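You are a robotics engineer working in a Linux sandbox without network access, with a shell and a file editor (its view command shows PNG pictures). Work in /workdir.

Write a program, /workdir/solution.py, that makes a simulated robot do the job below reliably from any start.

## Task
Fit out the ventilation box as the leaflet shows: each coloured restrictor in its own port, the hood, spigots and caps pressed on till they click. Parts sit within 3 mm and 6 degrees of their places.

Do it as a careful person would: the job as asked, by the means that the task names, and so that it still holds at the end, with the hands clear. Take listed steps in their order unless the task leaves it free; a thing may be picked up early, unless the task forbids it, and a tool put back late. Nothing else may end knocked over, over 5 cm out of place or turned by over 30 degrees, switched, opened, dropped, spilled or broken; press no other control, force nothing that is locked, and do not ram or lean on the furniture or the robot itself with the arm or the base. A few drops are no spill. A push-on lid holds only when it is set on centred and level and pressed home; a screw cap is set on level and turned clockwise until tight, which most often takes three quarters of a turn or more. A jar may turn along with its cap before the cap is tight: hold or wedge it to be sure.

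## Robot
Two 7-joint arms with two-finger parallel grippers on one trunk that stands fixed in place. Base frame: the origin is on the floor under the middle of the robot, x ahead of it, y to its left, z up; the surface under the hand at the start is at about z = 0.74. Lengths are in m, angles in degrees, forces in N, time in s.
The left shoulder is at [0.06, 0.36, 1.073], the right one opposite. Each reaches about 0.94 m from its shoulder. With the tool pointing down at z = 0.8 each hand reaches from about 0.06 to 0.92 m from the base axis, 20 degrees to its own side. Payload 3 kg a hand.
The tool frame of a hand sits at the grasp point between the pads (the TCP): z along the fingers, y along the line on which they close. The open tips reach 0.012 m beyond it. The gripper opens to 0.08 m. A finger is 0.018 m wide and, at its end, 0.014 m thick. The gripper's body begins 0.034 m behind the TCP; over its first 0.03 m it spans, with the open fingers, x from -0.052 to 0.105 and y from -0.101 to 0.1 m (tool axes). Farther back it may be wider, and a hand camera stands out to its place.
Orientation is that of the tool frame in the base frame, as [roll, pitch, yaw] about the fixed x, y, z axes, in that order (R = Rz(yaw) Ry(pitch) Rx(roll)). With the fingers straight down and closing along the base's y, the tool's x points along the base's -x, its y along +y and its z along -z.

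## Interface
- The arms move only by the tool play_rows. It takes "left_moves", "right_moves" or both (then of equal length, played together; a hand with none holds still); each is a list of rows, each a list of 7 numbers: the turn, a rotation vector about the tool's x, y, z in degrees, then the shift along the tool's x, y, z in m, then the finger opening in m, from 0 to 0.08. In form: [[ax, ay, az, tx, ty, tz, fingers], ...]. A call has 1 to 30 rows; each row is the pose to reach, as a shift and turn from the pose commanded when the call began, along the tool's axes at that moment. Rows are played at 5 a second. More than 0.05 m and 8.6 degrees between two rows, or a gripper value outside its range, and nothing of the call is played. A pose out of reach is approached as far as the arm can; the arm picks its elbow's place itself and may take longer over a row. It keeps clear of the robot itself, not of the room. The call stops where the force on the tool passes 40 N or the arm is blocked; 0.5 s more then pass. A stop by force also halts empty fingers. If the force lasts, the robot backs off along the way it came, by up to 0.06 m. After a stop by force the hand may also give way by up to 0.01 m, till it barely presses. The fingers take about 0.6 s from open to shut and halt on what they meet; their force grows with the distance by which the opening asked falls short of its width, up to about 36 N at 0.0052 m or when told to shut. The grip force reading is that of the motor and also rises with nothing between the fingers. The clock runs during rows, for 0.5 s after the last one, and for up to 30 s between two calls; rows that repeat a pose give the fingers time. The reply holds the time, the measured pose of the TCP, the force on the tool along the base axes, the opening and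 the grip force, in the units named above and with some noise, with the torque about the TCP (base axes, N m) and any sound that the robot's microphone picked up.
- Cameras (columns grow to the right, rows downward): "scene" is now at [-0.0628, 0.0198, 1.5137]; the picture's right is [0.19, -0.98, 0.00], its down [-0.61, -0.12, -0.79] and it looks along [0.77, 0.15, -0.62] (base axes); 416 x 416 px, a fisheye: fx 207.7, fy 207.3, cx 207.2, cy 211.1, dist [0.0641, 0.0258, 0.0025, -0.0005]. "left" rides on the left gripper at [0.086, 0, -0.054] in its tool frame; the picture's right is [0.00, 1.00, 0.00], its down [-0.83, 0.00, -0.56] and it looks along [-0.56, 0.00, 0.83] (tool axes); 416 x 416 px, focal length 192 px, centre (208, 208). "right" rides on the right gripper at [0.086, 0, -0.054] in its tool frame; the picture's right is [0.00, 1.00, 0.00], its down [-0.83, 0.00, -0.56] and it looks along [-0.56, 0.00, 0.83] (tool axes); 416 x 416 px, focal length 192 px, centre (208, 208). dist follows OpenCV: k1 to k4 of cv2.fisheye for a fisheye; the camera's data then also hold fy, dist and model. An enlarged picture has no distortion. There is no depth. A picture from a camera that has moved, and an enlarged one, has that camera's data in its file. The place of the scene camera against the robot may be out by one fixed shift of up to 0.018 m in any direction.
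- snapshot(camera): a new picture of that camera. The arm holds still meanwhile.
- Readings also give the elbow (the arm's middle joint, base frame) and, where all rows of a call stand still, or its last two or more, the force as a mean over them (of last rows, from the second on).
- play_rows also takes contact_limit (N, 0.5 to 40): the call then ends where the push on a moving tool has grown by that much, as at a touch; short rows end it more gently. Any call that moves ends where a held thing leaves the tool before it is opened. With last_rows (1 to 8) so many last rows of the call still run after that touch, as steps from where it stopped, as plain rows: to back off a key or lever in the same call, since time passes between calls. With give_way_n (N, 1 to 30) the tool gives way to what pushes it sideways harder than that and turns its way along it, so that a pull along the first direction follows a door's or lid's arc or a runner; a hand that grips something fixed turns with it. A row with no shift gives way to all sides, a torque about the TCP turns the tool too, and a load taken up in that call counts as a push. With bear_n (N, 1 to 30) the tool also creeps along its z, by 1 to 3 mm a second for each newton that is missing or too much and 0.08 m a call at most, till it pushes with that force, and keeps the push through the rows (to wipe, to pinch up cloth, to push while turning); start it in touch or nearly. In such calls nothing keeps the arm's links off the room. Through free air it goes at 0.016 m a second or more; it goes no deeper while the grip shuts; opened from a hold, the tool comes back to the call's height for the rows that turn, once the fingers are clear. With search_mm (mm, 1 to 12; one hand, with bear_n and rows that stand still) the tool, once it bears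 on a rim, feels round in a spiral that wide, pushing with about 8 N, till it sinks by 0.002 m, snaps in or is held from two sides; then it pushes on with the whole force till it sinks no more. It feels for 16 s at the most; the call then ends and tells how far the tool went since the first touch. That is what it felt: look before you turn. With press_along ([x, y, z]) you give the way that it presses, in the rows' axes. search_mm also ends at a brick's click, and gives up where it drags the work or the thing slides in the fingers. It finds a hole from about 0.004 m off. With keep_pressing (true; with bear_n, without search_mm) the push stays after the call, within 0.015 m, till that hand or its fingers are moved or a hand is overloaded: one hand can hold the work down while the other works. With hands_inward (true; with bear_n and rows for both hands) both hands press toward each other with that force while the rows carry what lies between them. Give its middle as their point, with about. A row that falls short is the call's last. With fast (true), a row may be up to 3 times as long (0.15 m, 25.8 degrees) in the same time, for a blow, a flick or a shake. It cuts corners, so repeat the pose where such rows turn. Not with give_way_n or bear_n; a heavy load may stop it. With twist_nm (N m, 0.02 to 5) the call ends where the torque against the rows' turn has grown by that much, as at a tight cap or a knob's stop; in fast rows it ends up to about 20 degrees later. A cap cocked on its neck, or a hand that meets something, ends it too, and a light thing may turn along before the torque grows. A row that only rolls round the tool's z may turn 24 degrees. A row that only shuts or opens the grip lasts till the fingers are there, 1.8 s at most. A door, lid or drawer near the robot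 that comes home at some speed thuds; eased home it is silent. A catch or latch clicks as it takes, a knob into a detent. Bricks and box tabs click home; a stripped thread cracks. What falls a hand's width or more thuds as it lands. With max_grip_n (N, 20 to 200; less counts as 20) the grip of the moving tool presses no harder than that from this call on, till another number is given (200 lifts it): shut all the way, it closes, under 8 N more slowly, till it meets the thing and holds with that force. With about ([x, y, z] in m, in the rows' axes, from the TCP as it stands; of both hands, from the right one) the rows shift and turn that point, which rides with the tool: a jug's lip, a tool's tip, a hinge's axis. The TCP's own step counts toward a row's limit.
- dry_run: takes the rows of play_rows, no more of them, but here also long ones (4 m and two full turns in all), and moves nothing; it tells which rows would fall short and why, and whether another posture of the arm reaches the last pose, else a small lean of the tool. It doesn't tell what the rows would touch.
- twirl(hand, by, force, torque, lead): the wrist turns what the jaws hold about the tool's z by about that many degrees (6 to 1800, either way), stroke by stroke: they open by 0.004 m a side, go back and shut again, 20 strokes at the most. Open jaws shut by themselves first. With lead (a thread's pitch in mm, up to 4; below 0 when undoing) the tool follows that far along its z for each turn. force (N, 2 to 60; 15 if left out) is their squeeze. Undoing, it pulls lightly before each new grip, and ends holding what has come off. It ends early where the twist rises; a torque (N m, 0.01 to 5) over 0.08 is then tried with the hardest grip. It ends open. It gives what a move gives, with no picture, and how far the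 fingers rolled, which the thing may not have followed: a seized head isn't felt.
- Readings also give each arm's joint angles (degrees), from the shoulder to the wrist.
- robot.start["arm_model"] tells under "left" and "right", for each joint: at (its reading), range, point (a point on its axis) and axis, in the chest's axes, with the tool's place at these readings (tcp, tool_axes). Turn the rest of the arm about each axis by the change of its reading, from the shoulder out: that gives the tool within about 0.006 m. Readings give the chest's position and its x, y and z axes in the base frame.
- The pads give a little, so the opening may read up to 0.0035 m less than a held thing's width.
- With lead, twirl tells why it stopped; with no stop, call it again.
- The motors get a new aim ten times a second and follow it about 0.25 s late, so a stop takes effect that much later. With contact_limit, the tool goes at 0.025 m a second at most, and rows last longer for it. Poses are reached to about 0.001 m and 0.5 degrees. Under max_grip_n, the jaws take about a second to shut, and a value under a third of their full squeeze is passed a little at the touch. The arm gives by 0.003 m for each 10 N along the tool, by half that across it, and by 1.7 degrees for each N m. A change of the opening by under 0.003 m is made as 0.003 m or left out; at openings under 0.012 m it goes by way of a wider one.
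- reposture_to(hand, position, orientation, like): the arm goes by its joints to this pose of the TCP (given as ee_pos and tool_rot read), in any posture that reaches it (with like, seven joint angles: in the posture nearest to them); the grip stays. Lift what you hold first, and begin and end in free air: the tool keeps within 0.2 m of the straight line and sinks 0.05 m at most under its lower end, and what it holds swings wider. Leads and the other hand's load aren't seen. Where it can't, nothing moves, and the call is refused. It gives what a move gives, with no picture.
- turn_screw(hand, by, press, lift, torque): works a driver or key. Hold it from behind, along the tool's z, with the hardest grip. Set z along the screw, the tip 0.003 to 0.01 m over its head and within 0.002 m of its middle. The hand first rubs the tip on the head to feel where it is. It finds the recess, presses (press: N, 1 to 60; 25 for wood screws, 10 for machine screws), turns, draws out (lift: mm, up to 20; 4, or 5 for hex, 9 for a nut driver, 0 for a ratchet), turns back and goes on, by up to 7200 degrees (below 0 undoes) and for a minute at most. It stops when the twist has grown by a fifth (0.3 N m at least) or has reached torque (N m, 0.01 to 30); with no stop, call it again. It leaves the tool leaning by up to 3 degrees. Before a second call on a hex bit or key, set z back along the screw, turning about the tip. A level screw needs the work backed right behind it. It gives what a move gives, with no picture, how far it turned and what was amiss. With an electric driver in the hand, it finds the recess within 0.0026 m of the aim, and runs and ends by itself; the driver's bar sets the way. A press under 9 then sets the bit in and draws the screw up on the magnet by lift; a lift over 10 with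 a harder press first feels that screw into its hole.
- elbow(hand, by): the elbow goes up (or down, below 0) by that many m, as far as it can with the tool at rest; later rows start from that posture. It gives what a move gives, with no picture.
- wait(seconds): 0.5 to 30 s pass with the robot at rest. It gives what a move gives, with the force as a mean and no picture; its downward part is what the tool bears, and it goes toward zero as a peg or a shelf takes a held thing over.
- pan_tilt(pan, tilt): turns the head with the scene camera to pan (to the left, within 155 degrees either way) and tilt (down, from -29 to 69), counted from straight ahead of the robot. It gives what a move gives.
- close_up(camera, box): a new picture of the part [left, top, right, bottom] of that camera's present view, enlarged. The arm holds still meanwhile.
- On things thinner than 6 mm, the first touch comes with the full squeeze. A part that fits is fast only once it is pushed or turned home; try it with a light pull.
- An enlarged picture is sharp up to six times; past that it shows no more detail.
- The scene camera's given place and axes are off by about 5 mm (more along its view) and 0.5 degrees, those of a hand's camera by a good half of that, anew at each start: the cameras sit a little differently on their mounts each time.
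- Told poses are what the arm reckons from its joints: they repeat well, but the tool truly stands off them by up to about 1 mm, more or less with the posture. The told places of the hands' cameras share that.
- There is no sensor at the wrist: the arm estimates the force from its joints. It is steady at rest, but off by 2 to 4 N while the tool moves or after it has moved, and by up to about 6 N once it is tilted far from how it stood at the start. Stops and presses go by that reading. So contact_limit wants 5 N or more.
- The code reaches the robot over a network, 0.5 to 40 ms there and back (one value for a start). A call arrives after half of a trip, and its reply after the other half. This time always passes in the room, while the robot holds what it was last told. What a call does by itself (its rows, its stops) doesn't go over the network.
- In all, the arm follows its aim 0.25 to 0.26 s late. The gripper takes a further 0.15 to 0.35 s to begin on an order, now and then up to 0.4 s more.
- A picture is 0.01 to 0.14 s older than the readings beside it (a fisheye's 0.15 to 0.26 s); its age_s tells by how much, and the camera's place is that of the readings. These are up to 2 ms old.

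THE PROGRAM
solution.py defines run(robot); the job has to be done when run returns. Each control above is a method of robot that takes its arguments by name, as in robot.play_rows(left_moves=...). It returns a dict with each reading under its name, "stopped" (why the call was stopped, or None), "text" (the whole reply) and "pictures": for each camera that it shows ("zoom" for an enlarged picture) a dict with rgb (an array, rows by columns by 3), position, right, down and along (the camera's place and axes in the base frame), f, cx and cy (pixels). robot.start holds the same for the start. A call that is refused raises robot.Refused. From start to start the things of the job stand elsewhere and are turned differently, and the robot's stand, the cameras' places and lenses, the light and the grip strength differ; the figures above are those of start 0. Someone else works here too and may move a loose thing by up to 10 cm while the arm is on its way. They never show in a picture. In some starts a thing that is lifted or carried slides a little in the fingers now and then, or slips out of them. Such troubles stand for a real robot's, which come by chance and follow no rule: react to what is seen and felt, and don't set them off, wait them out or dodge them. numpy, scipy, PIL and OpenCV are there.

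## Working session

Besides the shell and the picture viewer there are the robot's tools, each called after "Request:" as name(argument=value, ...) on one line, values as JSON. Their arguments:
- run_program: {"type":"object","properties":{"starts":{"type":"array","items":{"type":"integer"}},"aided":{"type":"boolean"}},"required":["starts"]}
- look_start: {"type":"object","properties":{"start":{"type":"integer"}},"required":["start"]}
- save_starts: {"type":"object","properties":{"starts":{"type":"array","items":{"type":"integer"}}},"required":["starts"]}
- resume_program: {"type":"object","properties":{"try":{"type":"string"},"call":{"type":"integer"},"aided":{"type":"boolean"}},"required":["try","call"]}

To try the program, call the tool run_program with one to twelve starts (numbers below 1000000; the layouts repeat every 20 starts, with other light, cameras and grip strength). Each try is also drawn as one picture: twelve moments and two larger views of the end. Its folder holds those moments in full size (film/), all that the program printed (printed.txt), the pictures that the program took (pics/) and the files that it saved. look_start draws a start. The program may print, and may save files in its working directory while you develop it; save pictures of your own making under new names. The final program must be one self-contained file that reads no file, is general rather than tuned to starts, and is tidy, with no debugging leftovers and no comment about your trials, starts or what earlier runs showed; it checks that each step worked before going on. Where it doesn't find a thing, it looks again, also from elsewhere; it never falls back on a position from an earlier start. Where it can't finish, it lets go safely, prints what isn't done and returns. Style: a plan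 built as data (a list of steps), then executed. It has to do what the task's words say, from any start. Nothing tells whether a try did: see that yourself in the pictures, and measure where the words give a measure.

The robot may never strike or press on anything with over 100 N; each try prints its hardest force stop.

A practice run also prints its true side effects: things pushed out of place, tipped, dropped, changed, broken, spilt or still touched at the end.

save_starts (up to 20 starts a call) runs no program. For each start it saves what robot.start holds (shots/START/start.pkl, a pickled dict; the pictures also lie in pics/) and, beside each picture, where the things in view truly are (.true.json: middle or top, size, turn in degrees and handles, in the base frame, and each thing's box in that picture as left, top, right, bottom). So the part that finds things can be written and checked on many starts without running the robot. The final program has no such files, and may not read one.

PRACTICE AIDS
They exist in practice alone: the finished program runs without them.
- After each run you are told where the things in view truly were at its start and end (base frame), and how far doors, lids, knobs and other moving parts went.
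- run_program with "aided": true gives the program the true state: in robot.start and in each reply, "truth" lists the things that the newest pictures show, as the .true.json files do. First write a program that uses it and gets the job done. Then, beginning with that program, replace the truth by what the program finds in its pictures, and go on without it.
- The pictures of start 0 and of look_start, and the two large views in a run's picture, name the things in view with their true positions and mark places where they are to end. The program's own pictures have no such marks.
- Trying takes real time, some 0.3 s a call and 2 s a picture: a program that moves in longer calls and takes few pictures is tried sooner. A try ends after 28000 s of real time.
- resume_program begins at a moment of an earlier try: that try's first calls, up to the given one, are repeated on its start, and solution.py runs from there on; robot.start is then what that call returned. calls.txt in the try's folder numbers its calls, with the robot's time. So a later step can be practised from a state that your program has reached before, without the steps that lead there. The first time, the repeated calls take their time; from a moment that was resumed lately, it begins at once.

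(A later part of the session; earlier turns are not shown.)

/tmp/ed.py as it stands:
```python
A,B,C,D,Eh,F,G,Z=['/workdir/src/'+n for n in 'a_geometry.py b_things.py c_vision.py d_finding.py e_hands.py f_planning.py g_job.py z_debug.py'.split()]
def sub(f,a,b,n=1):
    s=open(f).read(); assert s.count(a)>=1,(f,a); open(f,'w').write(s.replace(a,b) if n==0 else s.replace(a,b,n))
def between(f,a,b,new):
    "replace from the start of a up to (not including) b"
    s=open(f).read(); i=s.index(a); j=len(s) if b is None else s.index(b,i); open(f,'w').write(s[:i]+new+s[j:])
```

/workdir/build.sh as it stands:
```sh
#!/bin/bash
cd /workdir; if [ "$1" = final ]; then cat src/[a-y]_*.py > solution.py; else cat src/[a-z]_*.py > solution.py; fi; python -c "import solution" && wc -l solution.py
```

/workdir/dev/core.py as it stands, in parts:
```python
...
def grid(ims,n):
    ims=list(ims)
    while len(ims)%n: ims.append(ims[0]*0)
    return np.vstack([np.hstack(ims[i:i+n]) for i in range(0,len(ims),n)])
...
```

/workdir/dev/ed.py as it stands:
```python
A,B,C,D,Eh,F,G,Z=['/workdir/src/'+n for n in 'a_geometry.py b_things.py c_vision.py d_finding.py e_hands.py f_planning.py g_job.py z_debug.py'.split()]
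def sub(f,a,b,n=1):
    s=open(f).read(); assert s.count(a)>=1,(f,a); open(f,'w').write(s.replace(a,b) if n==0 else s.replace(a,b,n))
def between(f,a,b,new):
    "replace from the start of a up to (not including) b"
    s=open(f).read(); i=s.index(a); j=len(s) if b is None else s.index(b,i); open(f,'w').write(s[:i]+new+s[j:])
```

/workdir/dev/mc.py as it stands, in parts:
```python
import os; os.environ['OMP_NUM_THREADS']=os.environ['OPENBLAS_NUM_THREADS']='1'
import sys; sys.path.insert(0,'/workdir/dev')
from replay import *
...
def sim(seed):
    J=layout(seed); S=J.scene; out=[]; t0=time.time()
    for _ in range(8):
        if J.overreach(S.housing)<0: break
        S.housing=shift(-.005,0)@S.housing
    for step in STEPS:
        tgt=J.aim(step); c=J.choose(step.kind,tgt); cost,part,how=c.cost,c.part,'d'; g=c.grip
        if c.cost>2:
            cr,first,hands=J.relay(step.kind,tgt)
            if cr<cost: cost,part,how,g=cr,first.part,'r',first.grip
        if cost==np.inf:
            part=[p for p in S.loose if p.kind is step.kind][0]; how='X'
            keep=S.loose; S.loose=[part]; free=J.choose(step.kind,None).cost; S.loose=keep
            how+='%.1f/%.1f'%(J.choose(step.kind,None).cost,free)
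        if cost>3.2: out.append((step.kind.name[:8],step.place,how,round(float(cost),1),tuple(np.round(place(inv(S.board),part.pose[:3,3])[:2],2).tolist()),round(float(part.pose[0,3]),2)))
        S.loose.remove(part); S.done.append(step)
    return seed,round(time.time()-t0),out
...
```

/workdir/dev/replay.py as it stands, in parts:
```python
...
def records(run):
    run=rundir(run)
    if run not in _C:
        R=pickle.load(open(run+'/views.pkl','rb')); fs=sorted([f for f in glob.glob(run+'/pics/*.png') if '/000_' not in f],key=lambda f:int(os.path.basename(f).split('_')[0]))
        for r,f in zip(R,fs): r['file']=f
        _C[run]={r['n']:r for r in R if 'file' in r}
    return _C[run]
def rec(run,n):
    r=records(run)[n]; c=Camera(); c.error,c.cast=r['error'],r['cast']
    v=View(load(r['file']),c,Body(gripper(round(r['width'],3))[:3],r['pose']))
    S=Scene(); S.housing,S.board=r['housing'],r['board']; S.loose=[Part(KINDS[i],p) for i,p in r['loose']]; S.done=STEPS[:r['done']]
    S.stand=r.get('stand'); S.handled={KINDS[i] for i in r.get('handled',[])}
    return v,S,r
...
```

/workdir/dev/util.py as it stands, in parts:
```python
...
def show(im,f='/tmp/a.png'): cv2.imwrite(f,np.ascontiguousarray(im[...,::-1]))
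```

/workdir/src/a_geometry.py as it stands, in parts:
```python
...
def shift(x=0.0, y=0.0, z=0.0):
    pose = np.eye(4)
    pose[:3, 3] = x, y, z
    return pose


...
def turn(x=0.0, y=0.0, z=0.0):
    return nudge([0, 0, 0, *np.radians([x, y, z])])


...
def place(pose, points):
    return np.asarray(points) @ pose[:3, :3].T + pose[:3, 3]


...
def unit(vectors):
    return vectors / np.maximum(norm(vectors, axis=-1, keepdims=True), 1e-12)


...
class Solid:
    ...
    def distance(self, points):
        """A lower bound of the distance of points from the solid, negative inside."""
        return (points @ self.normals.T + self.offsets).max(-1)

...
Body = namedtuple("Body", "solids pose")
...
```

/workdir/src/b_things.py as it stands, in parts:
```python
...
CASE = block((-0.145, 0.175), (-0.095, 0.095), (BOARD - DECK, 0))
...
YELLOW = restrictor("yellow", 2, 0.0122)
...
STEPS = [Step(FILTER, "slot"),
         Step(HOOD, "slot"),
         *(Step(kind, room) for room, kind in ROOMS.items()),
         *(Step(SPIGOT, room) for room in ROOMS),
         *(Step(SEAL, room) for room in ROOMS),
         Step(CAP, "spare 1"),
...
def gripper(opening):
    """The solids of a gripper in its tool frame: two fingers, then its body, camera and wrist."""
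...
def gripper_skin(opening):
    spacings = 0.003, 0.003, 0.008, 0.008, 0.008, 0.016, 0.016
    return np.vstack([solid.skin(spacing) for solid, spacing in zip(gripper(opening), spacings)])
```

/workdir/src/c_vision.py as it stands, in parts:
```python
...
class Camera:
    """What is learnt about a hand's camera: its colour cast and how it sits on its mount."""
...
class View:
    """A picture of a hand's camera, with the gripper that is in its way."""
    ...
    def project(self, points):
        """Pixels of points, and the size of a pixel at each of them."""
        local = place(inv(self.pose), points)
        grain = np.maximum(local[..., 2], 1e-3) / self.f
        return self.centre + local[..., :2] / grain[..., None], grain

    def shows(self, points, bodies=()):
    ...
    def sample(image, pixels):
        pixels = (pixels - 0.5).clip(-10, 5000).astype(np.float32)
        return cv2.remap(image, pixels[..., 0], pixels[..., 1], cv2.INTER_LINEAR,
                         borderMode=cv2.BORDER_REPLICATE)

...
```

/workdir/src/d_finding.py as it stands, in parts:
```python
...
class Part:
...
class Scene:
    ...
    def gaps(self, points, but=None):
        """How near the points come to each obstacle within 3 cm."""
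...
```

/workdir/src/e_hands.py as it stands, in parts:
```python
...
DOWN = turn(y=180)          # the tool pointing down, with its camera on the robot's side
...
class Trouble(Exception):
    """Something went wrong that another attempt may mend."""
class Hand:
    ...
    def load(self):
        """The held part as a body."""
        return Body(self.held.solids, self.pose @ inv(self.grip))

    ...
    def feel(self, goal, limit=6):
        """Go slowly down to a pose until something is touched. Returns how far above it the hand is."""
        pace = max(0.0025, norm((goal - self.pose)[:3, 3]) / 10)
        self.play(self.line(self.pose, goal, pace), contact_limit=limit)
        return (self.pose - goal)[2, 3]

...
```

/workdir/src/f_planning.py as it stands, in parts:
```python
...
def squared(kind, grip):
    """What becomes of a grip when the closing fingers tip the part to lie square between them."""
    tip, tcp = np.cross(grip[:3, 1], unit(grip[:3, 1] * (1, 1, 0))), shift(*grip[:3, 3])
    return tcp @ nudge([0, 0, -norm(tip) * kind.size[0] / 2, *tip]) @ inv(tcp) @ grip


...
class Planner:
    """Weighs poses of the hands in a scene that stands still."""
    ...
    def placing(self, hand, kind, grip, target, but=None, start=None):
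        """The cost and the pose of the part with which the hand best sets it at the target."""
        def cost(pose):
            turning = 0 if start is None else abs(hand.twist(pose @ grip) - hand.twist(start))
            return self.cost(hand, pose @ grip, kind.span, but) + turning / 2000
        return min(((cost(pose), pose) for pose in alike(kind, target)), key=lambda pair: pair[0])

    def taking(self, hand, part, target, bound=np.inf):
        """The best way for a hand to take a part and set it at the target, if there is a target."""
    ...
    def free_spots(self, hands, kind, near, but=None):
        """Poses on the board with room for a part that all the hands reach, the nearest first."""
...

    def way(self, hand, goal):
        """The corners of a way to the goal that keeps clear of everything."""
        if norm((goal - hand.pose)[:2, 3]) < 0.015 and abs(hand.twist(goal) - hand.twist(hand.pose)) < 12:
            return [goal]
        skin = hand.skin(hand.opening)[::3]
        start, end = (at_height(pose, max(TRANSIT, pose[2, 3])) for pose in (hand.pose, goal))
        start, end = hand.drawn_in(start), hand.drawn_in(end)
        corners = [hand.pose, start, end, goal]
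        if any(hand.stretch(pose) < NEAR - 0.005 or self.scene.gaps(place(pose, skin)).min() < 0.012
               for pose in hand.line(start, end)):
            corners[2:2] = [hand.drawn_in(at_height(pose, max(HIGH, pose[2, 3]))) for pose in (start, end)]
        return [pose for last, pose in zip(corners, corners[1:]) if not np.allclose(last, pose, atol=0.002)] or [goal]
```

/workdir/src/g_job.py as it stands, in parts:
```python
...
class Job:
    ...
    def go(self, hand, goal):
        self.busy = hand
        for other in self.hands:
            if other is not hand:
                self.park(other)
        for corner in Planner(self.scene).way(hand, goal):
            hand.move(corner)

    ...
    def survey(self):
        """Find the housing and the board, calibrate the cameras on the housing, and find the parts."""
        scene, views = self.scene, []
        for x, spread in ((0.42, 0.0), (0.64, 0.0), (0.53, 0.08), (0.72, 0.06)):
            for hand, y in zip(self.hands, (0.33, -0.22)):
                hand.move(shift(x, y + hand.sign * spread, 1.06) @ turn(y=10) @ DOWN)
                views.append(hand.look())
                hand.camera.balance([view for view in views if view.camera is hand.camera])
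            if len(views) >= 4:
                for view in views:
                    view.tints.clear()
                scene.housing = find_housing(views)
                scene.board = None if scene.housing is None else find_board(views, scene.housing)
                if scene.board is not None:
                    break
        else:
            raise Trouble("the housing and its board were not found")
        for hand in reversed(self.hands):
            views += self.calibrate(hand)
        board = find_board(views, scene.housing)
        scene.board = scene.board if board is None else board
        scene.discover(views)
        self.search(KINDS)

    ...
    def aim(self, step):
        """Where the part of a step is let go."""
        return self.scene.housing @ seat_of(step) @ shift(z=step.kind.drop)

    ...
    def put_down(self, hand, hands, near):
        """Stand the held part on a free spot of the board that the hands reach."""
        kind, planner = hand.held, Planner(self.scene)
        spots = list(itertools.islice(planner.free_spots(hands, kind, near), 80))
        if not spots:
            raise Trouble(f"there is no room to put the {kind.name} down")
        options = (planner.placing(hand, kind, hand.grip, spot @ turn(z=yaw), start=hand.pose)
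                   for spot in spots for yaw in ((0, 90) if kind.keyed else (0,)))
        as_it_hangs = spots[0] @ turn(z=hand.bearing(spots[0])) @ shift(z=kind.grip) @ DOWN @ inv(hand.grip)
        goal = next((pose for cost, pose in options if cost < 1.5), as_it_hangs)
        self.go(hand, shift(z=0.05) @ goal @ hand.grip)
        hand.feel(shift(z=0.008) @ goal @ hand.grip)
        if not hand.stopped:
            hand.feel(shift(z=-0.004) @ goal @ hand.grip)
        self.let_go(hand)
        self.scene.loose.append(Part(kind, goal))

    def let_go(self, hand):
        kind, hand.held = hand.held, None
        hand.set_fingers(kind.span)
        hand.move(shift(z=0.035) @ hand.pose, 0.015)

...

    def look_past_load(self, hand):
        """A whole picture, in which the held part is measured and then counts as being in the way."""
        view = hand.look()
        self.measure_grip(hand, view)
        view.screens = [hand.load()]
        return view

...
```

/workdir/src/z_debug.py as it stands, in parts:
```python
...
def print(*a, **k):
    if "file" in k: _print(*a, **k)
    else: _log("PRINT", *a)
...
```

View /tmp/a.png

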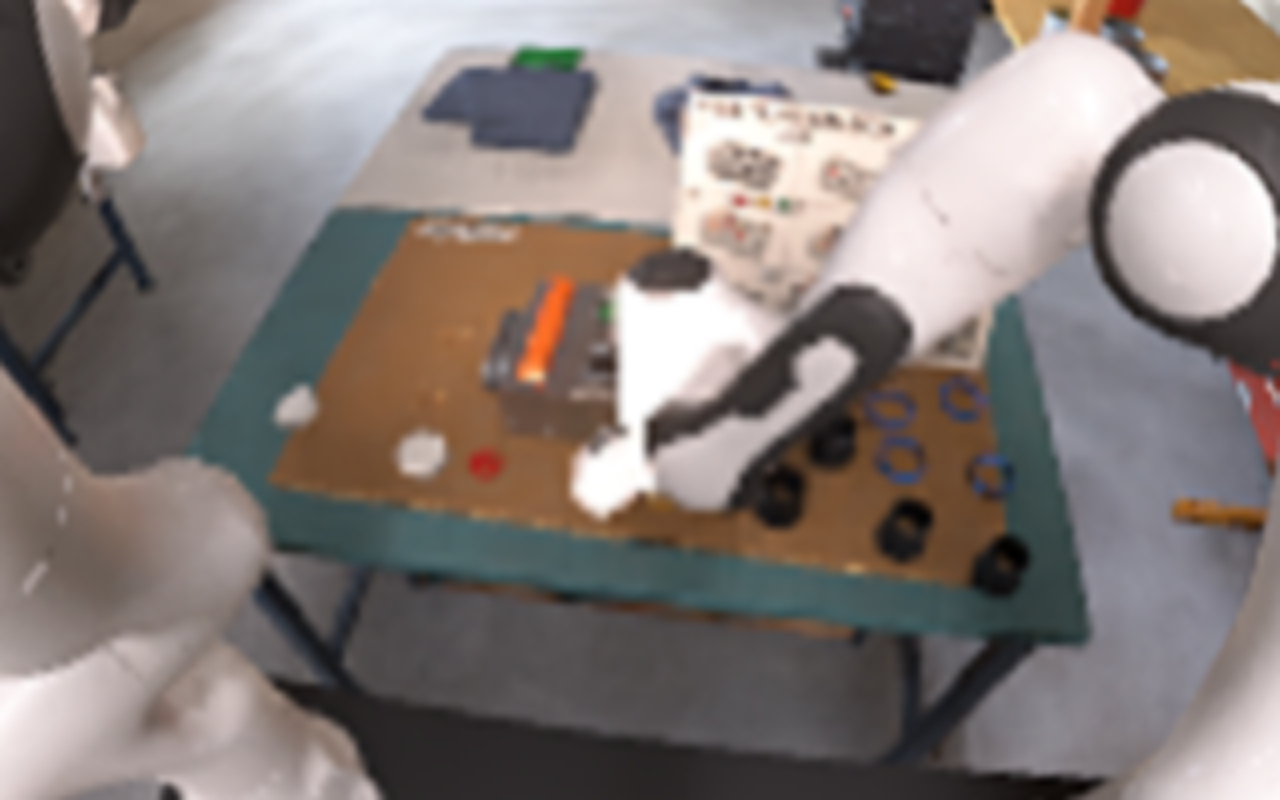

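```bash
cd /workdir && cat /tmp/mc2.txt | tail -n +11; pkill -f mc.py; cat > /tmp/e1.py <<'E'
import sys; sys.path.insert(0,'/workdir/dev')
from ed import *
between(G,"        kind, planner = hand.held, Planner(self.scene)\n        spots","    def let_go(",'''        goal = Planner(self.scene).standing(hand, hands, near)
        part = Part(hand.held, goal @ inv(hand.grip))
        self.go(hand, shift(z=0.05) @ goal)
        hand.feel(shift(z=0.008) @ goal)
        if not hand.stopped:
            hand.feel(shift(z=-0.004) @ goal)
        self.let_go(hand)
        self.scene.loose.append(part)

''')
sub(F,"    def way(self, hand, goal):",'''    def standing(self, hand, hands, near):
        """The TCP's pose that stands the held part on a free spot, if it can be upright and where all hands reach."""
        kind = hand.held
        for reaching, grip in ((hands, hand.grip), ([hand], hand.grip), ([hand], shift(z=kind.grip) @ DOWN)):
            for spot in itertools.islice(self.free_spots(reaching, kind, near), 80):
                for yaw in (0, 90, 30, 60, 120, 150) if kind.keyed else (0,):
                    cost, pose = self.placing(hand, kind, grip, spot @ turn(z=yaw), start=hand.pose)
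                    if cost < 1.5:
                        return pose @ grip
        raise Trouble(f"there is no room to put the {kind.name} down")

    def way(self, hand, goal):''')
sub('/workdir/dev/mc.py',"        S.housing=shift(-.005,0)@S.housing\n","""        S.housing=shift(-.005,0)@S.housing
        for p in S.loose[1:]:
            while CASE.distance(place(inv(S.housing)@p.pose,p.kind.skin+(0,0,.002))).min()<.0005: p.pose=shift(-.001,0)@p.pose
""")
E
python /tmp/e1.py; ./build.sh; python - <<'E'
import sys; sys.path.insert(0,'/workdir/dev')
from replay import *
class Rb: start=pickle.load(open('/workdir/shots/7/start.pkl','rb'))
v,S,r=rec('030_start178',142); J=Job(Rb); J.scene=S; h=J.hands[1]; h.pose=r['pose']; part=[p for p in S.loose if p.kind is YELLOW][0]
c=Planner(S).taking(h,part,None); h.pose=shift(z=.03)@part.pose@c.grip; h.held=YELLOW; h.grip=squared(YELLOW,c.grip); S.loose.remove(part)
g=Planner(S).standing(h,J.hands,J.aim(STEPS[4])[:3,3]); print(g,1000*S.gaps(place(g,gripper_skin(YELLOW.span))).min())
E
grep -n -A22 "STEP.*hood" runs/030_start162/log.txt | cut -c1-150 | grep -v "track\|grip"; python dev/mc.py 103,183,243,263,303
```

```text
334 28 ('yellow r', 'bed 2', 'd', 4.3, (-0.05, -0.21), 0.5)
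1640 solution.py
[[-0.94  0.34 -0.    0.43]
 [ 0.34  0.94 -0.    0.05]
 [-0.   -0.   -1.    0.77]
 [ 0.    0.    0.    1.  ]] 3.2763365723500195
18:  89.4 STEP #43 hood slot
19-  89.4  #43 take left cost 0.6 lean 0 [599. 528. 749.] 
20-  93.7   #47 measure 0.90/0.34 [2.7 0.1 0. ] slant 0 vs truth 
21-  98.4   #50 feel from [ 0.1 -0.7] to [ 0.  -0.1  0.6] F [-1.2  0.1 -0.2]
22-  99.7   closed 0.0255
23- 101.0   w 0.0255 twist 15 q [-22  30   4 122  -5  28 -26]
29- 109.1   #61 feel from [-0.1  0.4] to [ 0.4 -1.  17.7] F [-1.3 -0.2  0. ]
35- 117.8   #72 feel from [ 0.3 -0.3] to [ 0.5 -0.4 16.2] F [-1.2 -0.2 -0.1]
36- 122.0   #76 feel from [0.2 0.2] to [ 0.1  0.2 15.6] F [-1.   0.5 -0.3]
37- 127.0   #80 feel from [ 0.3 -0.2] to [ 1.1 -0.1  4.4] F [ 1.2  1.3 -0.4]
38- 131.3   #84 press True [2 2 6]-0.9 [-1 -0 16]-1.3 [ 2  1 24]-2.5 [ 5 -0 -3]-2.4
39- 134.3 STEP #86 green restrictor lounge
40- 134.3  #86 take left cost 0.6 lean 0 [455. 177. 749.] 
263 21 ('green re', 'lounge', 'd', 3.8, (-0.01, -0.01), 0.71)
303 18 ('hood', 'slot', 'd', 4.2, (-0.01, 0.32), 0.7)
```

```bash
cd /workdir && cat > /tmp/t51.py <<'E'
import sys; sys.path.insert(0,'/workdir/dev')
from replay import *
runs={}
for d in sorted(glob.glob('/workdir/runs/*_start*')):
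    if os.path.exists(d+'/views.pkl') and os.path.getsize(d+'/views.pkl')>1e5:
        runs.setdefault(int(d.split('_start')[1].split('_')[0])%20,[]).append(d)
ims=[]
for k in sorted(runs):
    best=None
    for d in runs[k][::-1][:2]:
        R=records(d); B=[r['board'] for r in R.values() if r['board'] is not None]
        if not B: continue
        B=B[-1]
        u,w=np.meshgrid(np.linspace(.008,-.428,380),np.linspace(1,0,270))
        pts=place(B,np.dstack([.064+.143*w,u,.272*w]))
        for n,r in R.items():
            if r['by'] not in('survey','calibrate','search','look_past_load'): continue
            pic=load(r['file']); c=Camera(); c.error=r['error']; v=View(pic,c,Body(gripper(round(r['width'],3))[:3],r['pose']))
            sub_=pts[::18,::19].reshape(-1,3); sh=v.shows(sub_); loc=place(inv(v.pose),sub_)
            n_=place(B,[(-.885,0,.465)])[0]-B[:3,3]; cs=abs(unit(v.pose[:3,3]-sub_)@n_)
            sc=(sh*(loc[:,2]>.02)*np.sqrt(cs)/v.project(sub_)[1].clip(.0012)).sum()
            if best is None or sc>best[0]: best=(sc,v,pts,d)
    sc,v,pts,d=best; im=v.sample(v.rgb,v.project(pts)[0]).astype('u1').copy(); cv2.putText(im,d.split('start')[1],(2,16),0,.6,(255,0,255),2); ims.append(im)
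show(grid(ims,5))
E
python /tmp/t51.py
```

```text
(no output)
```

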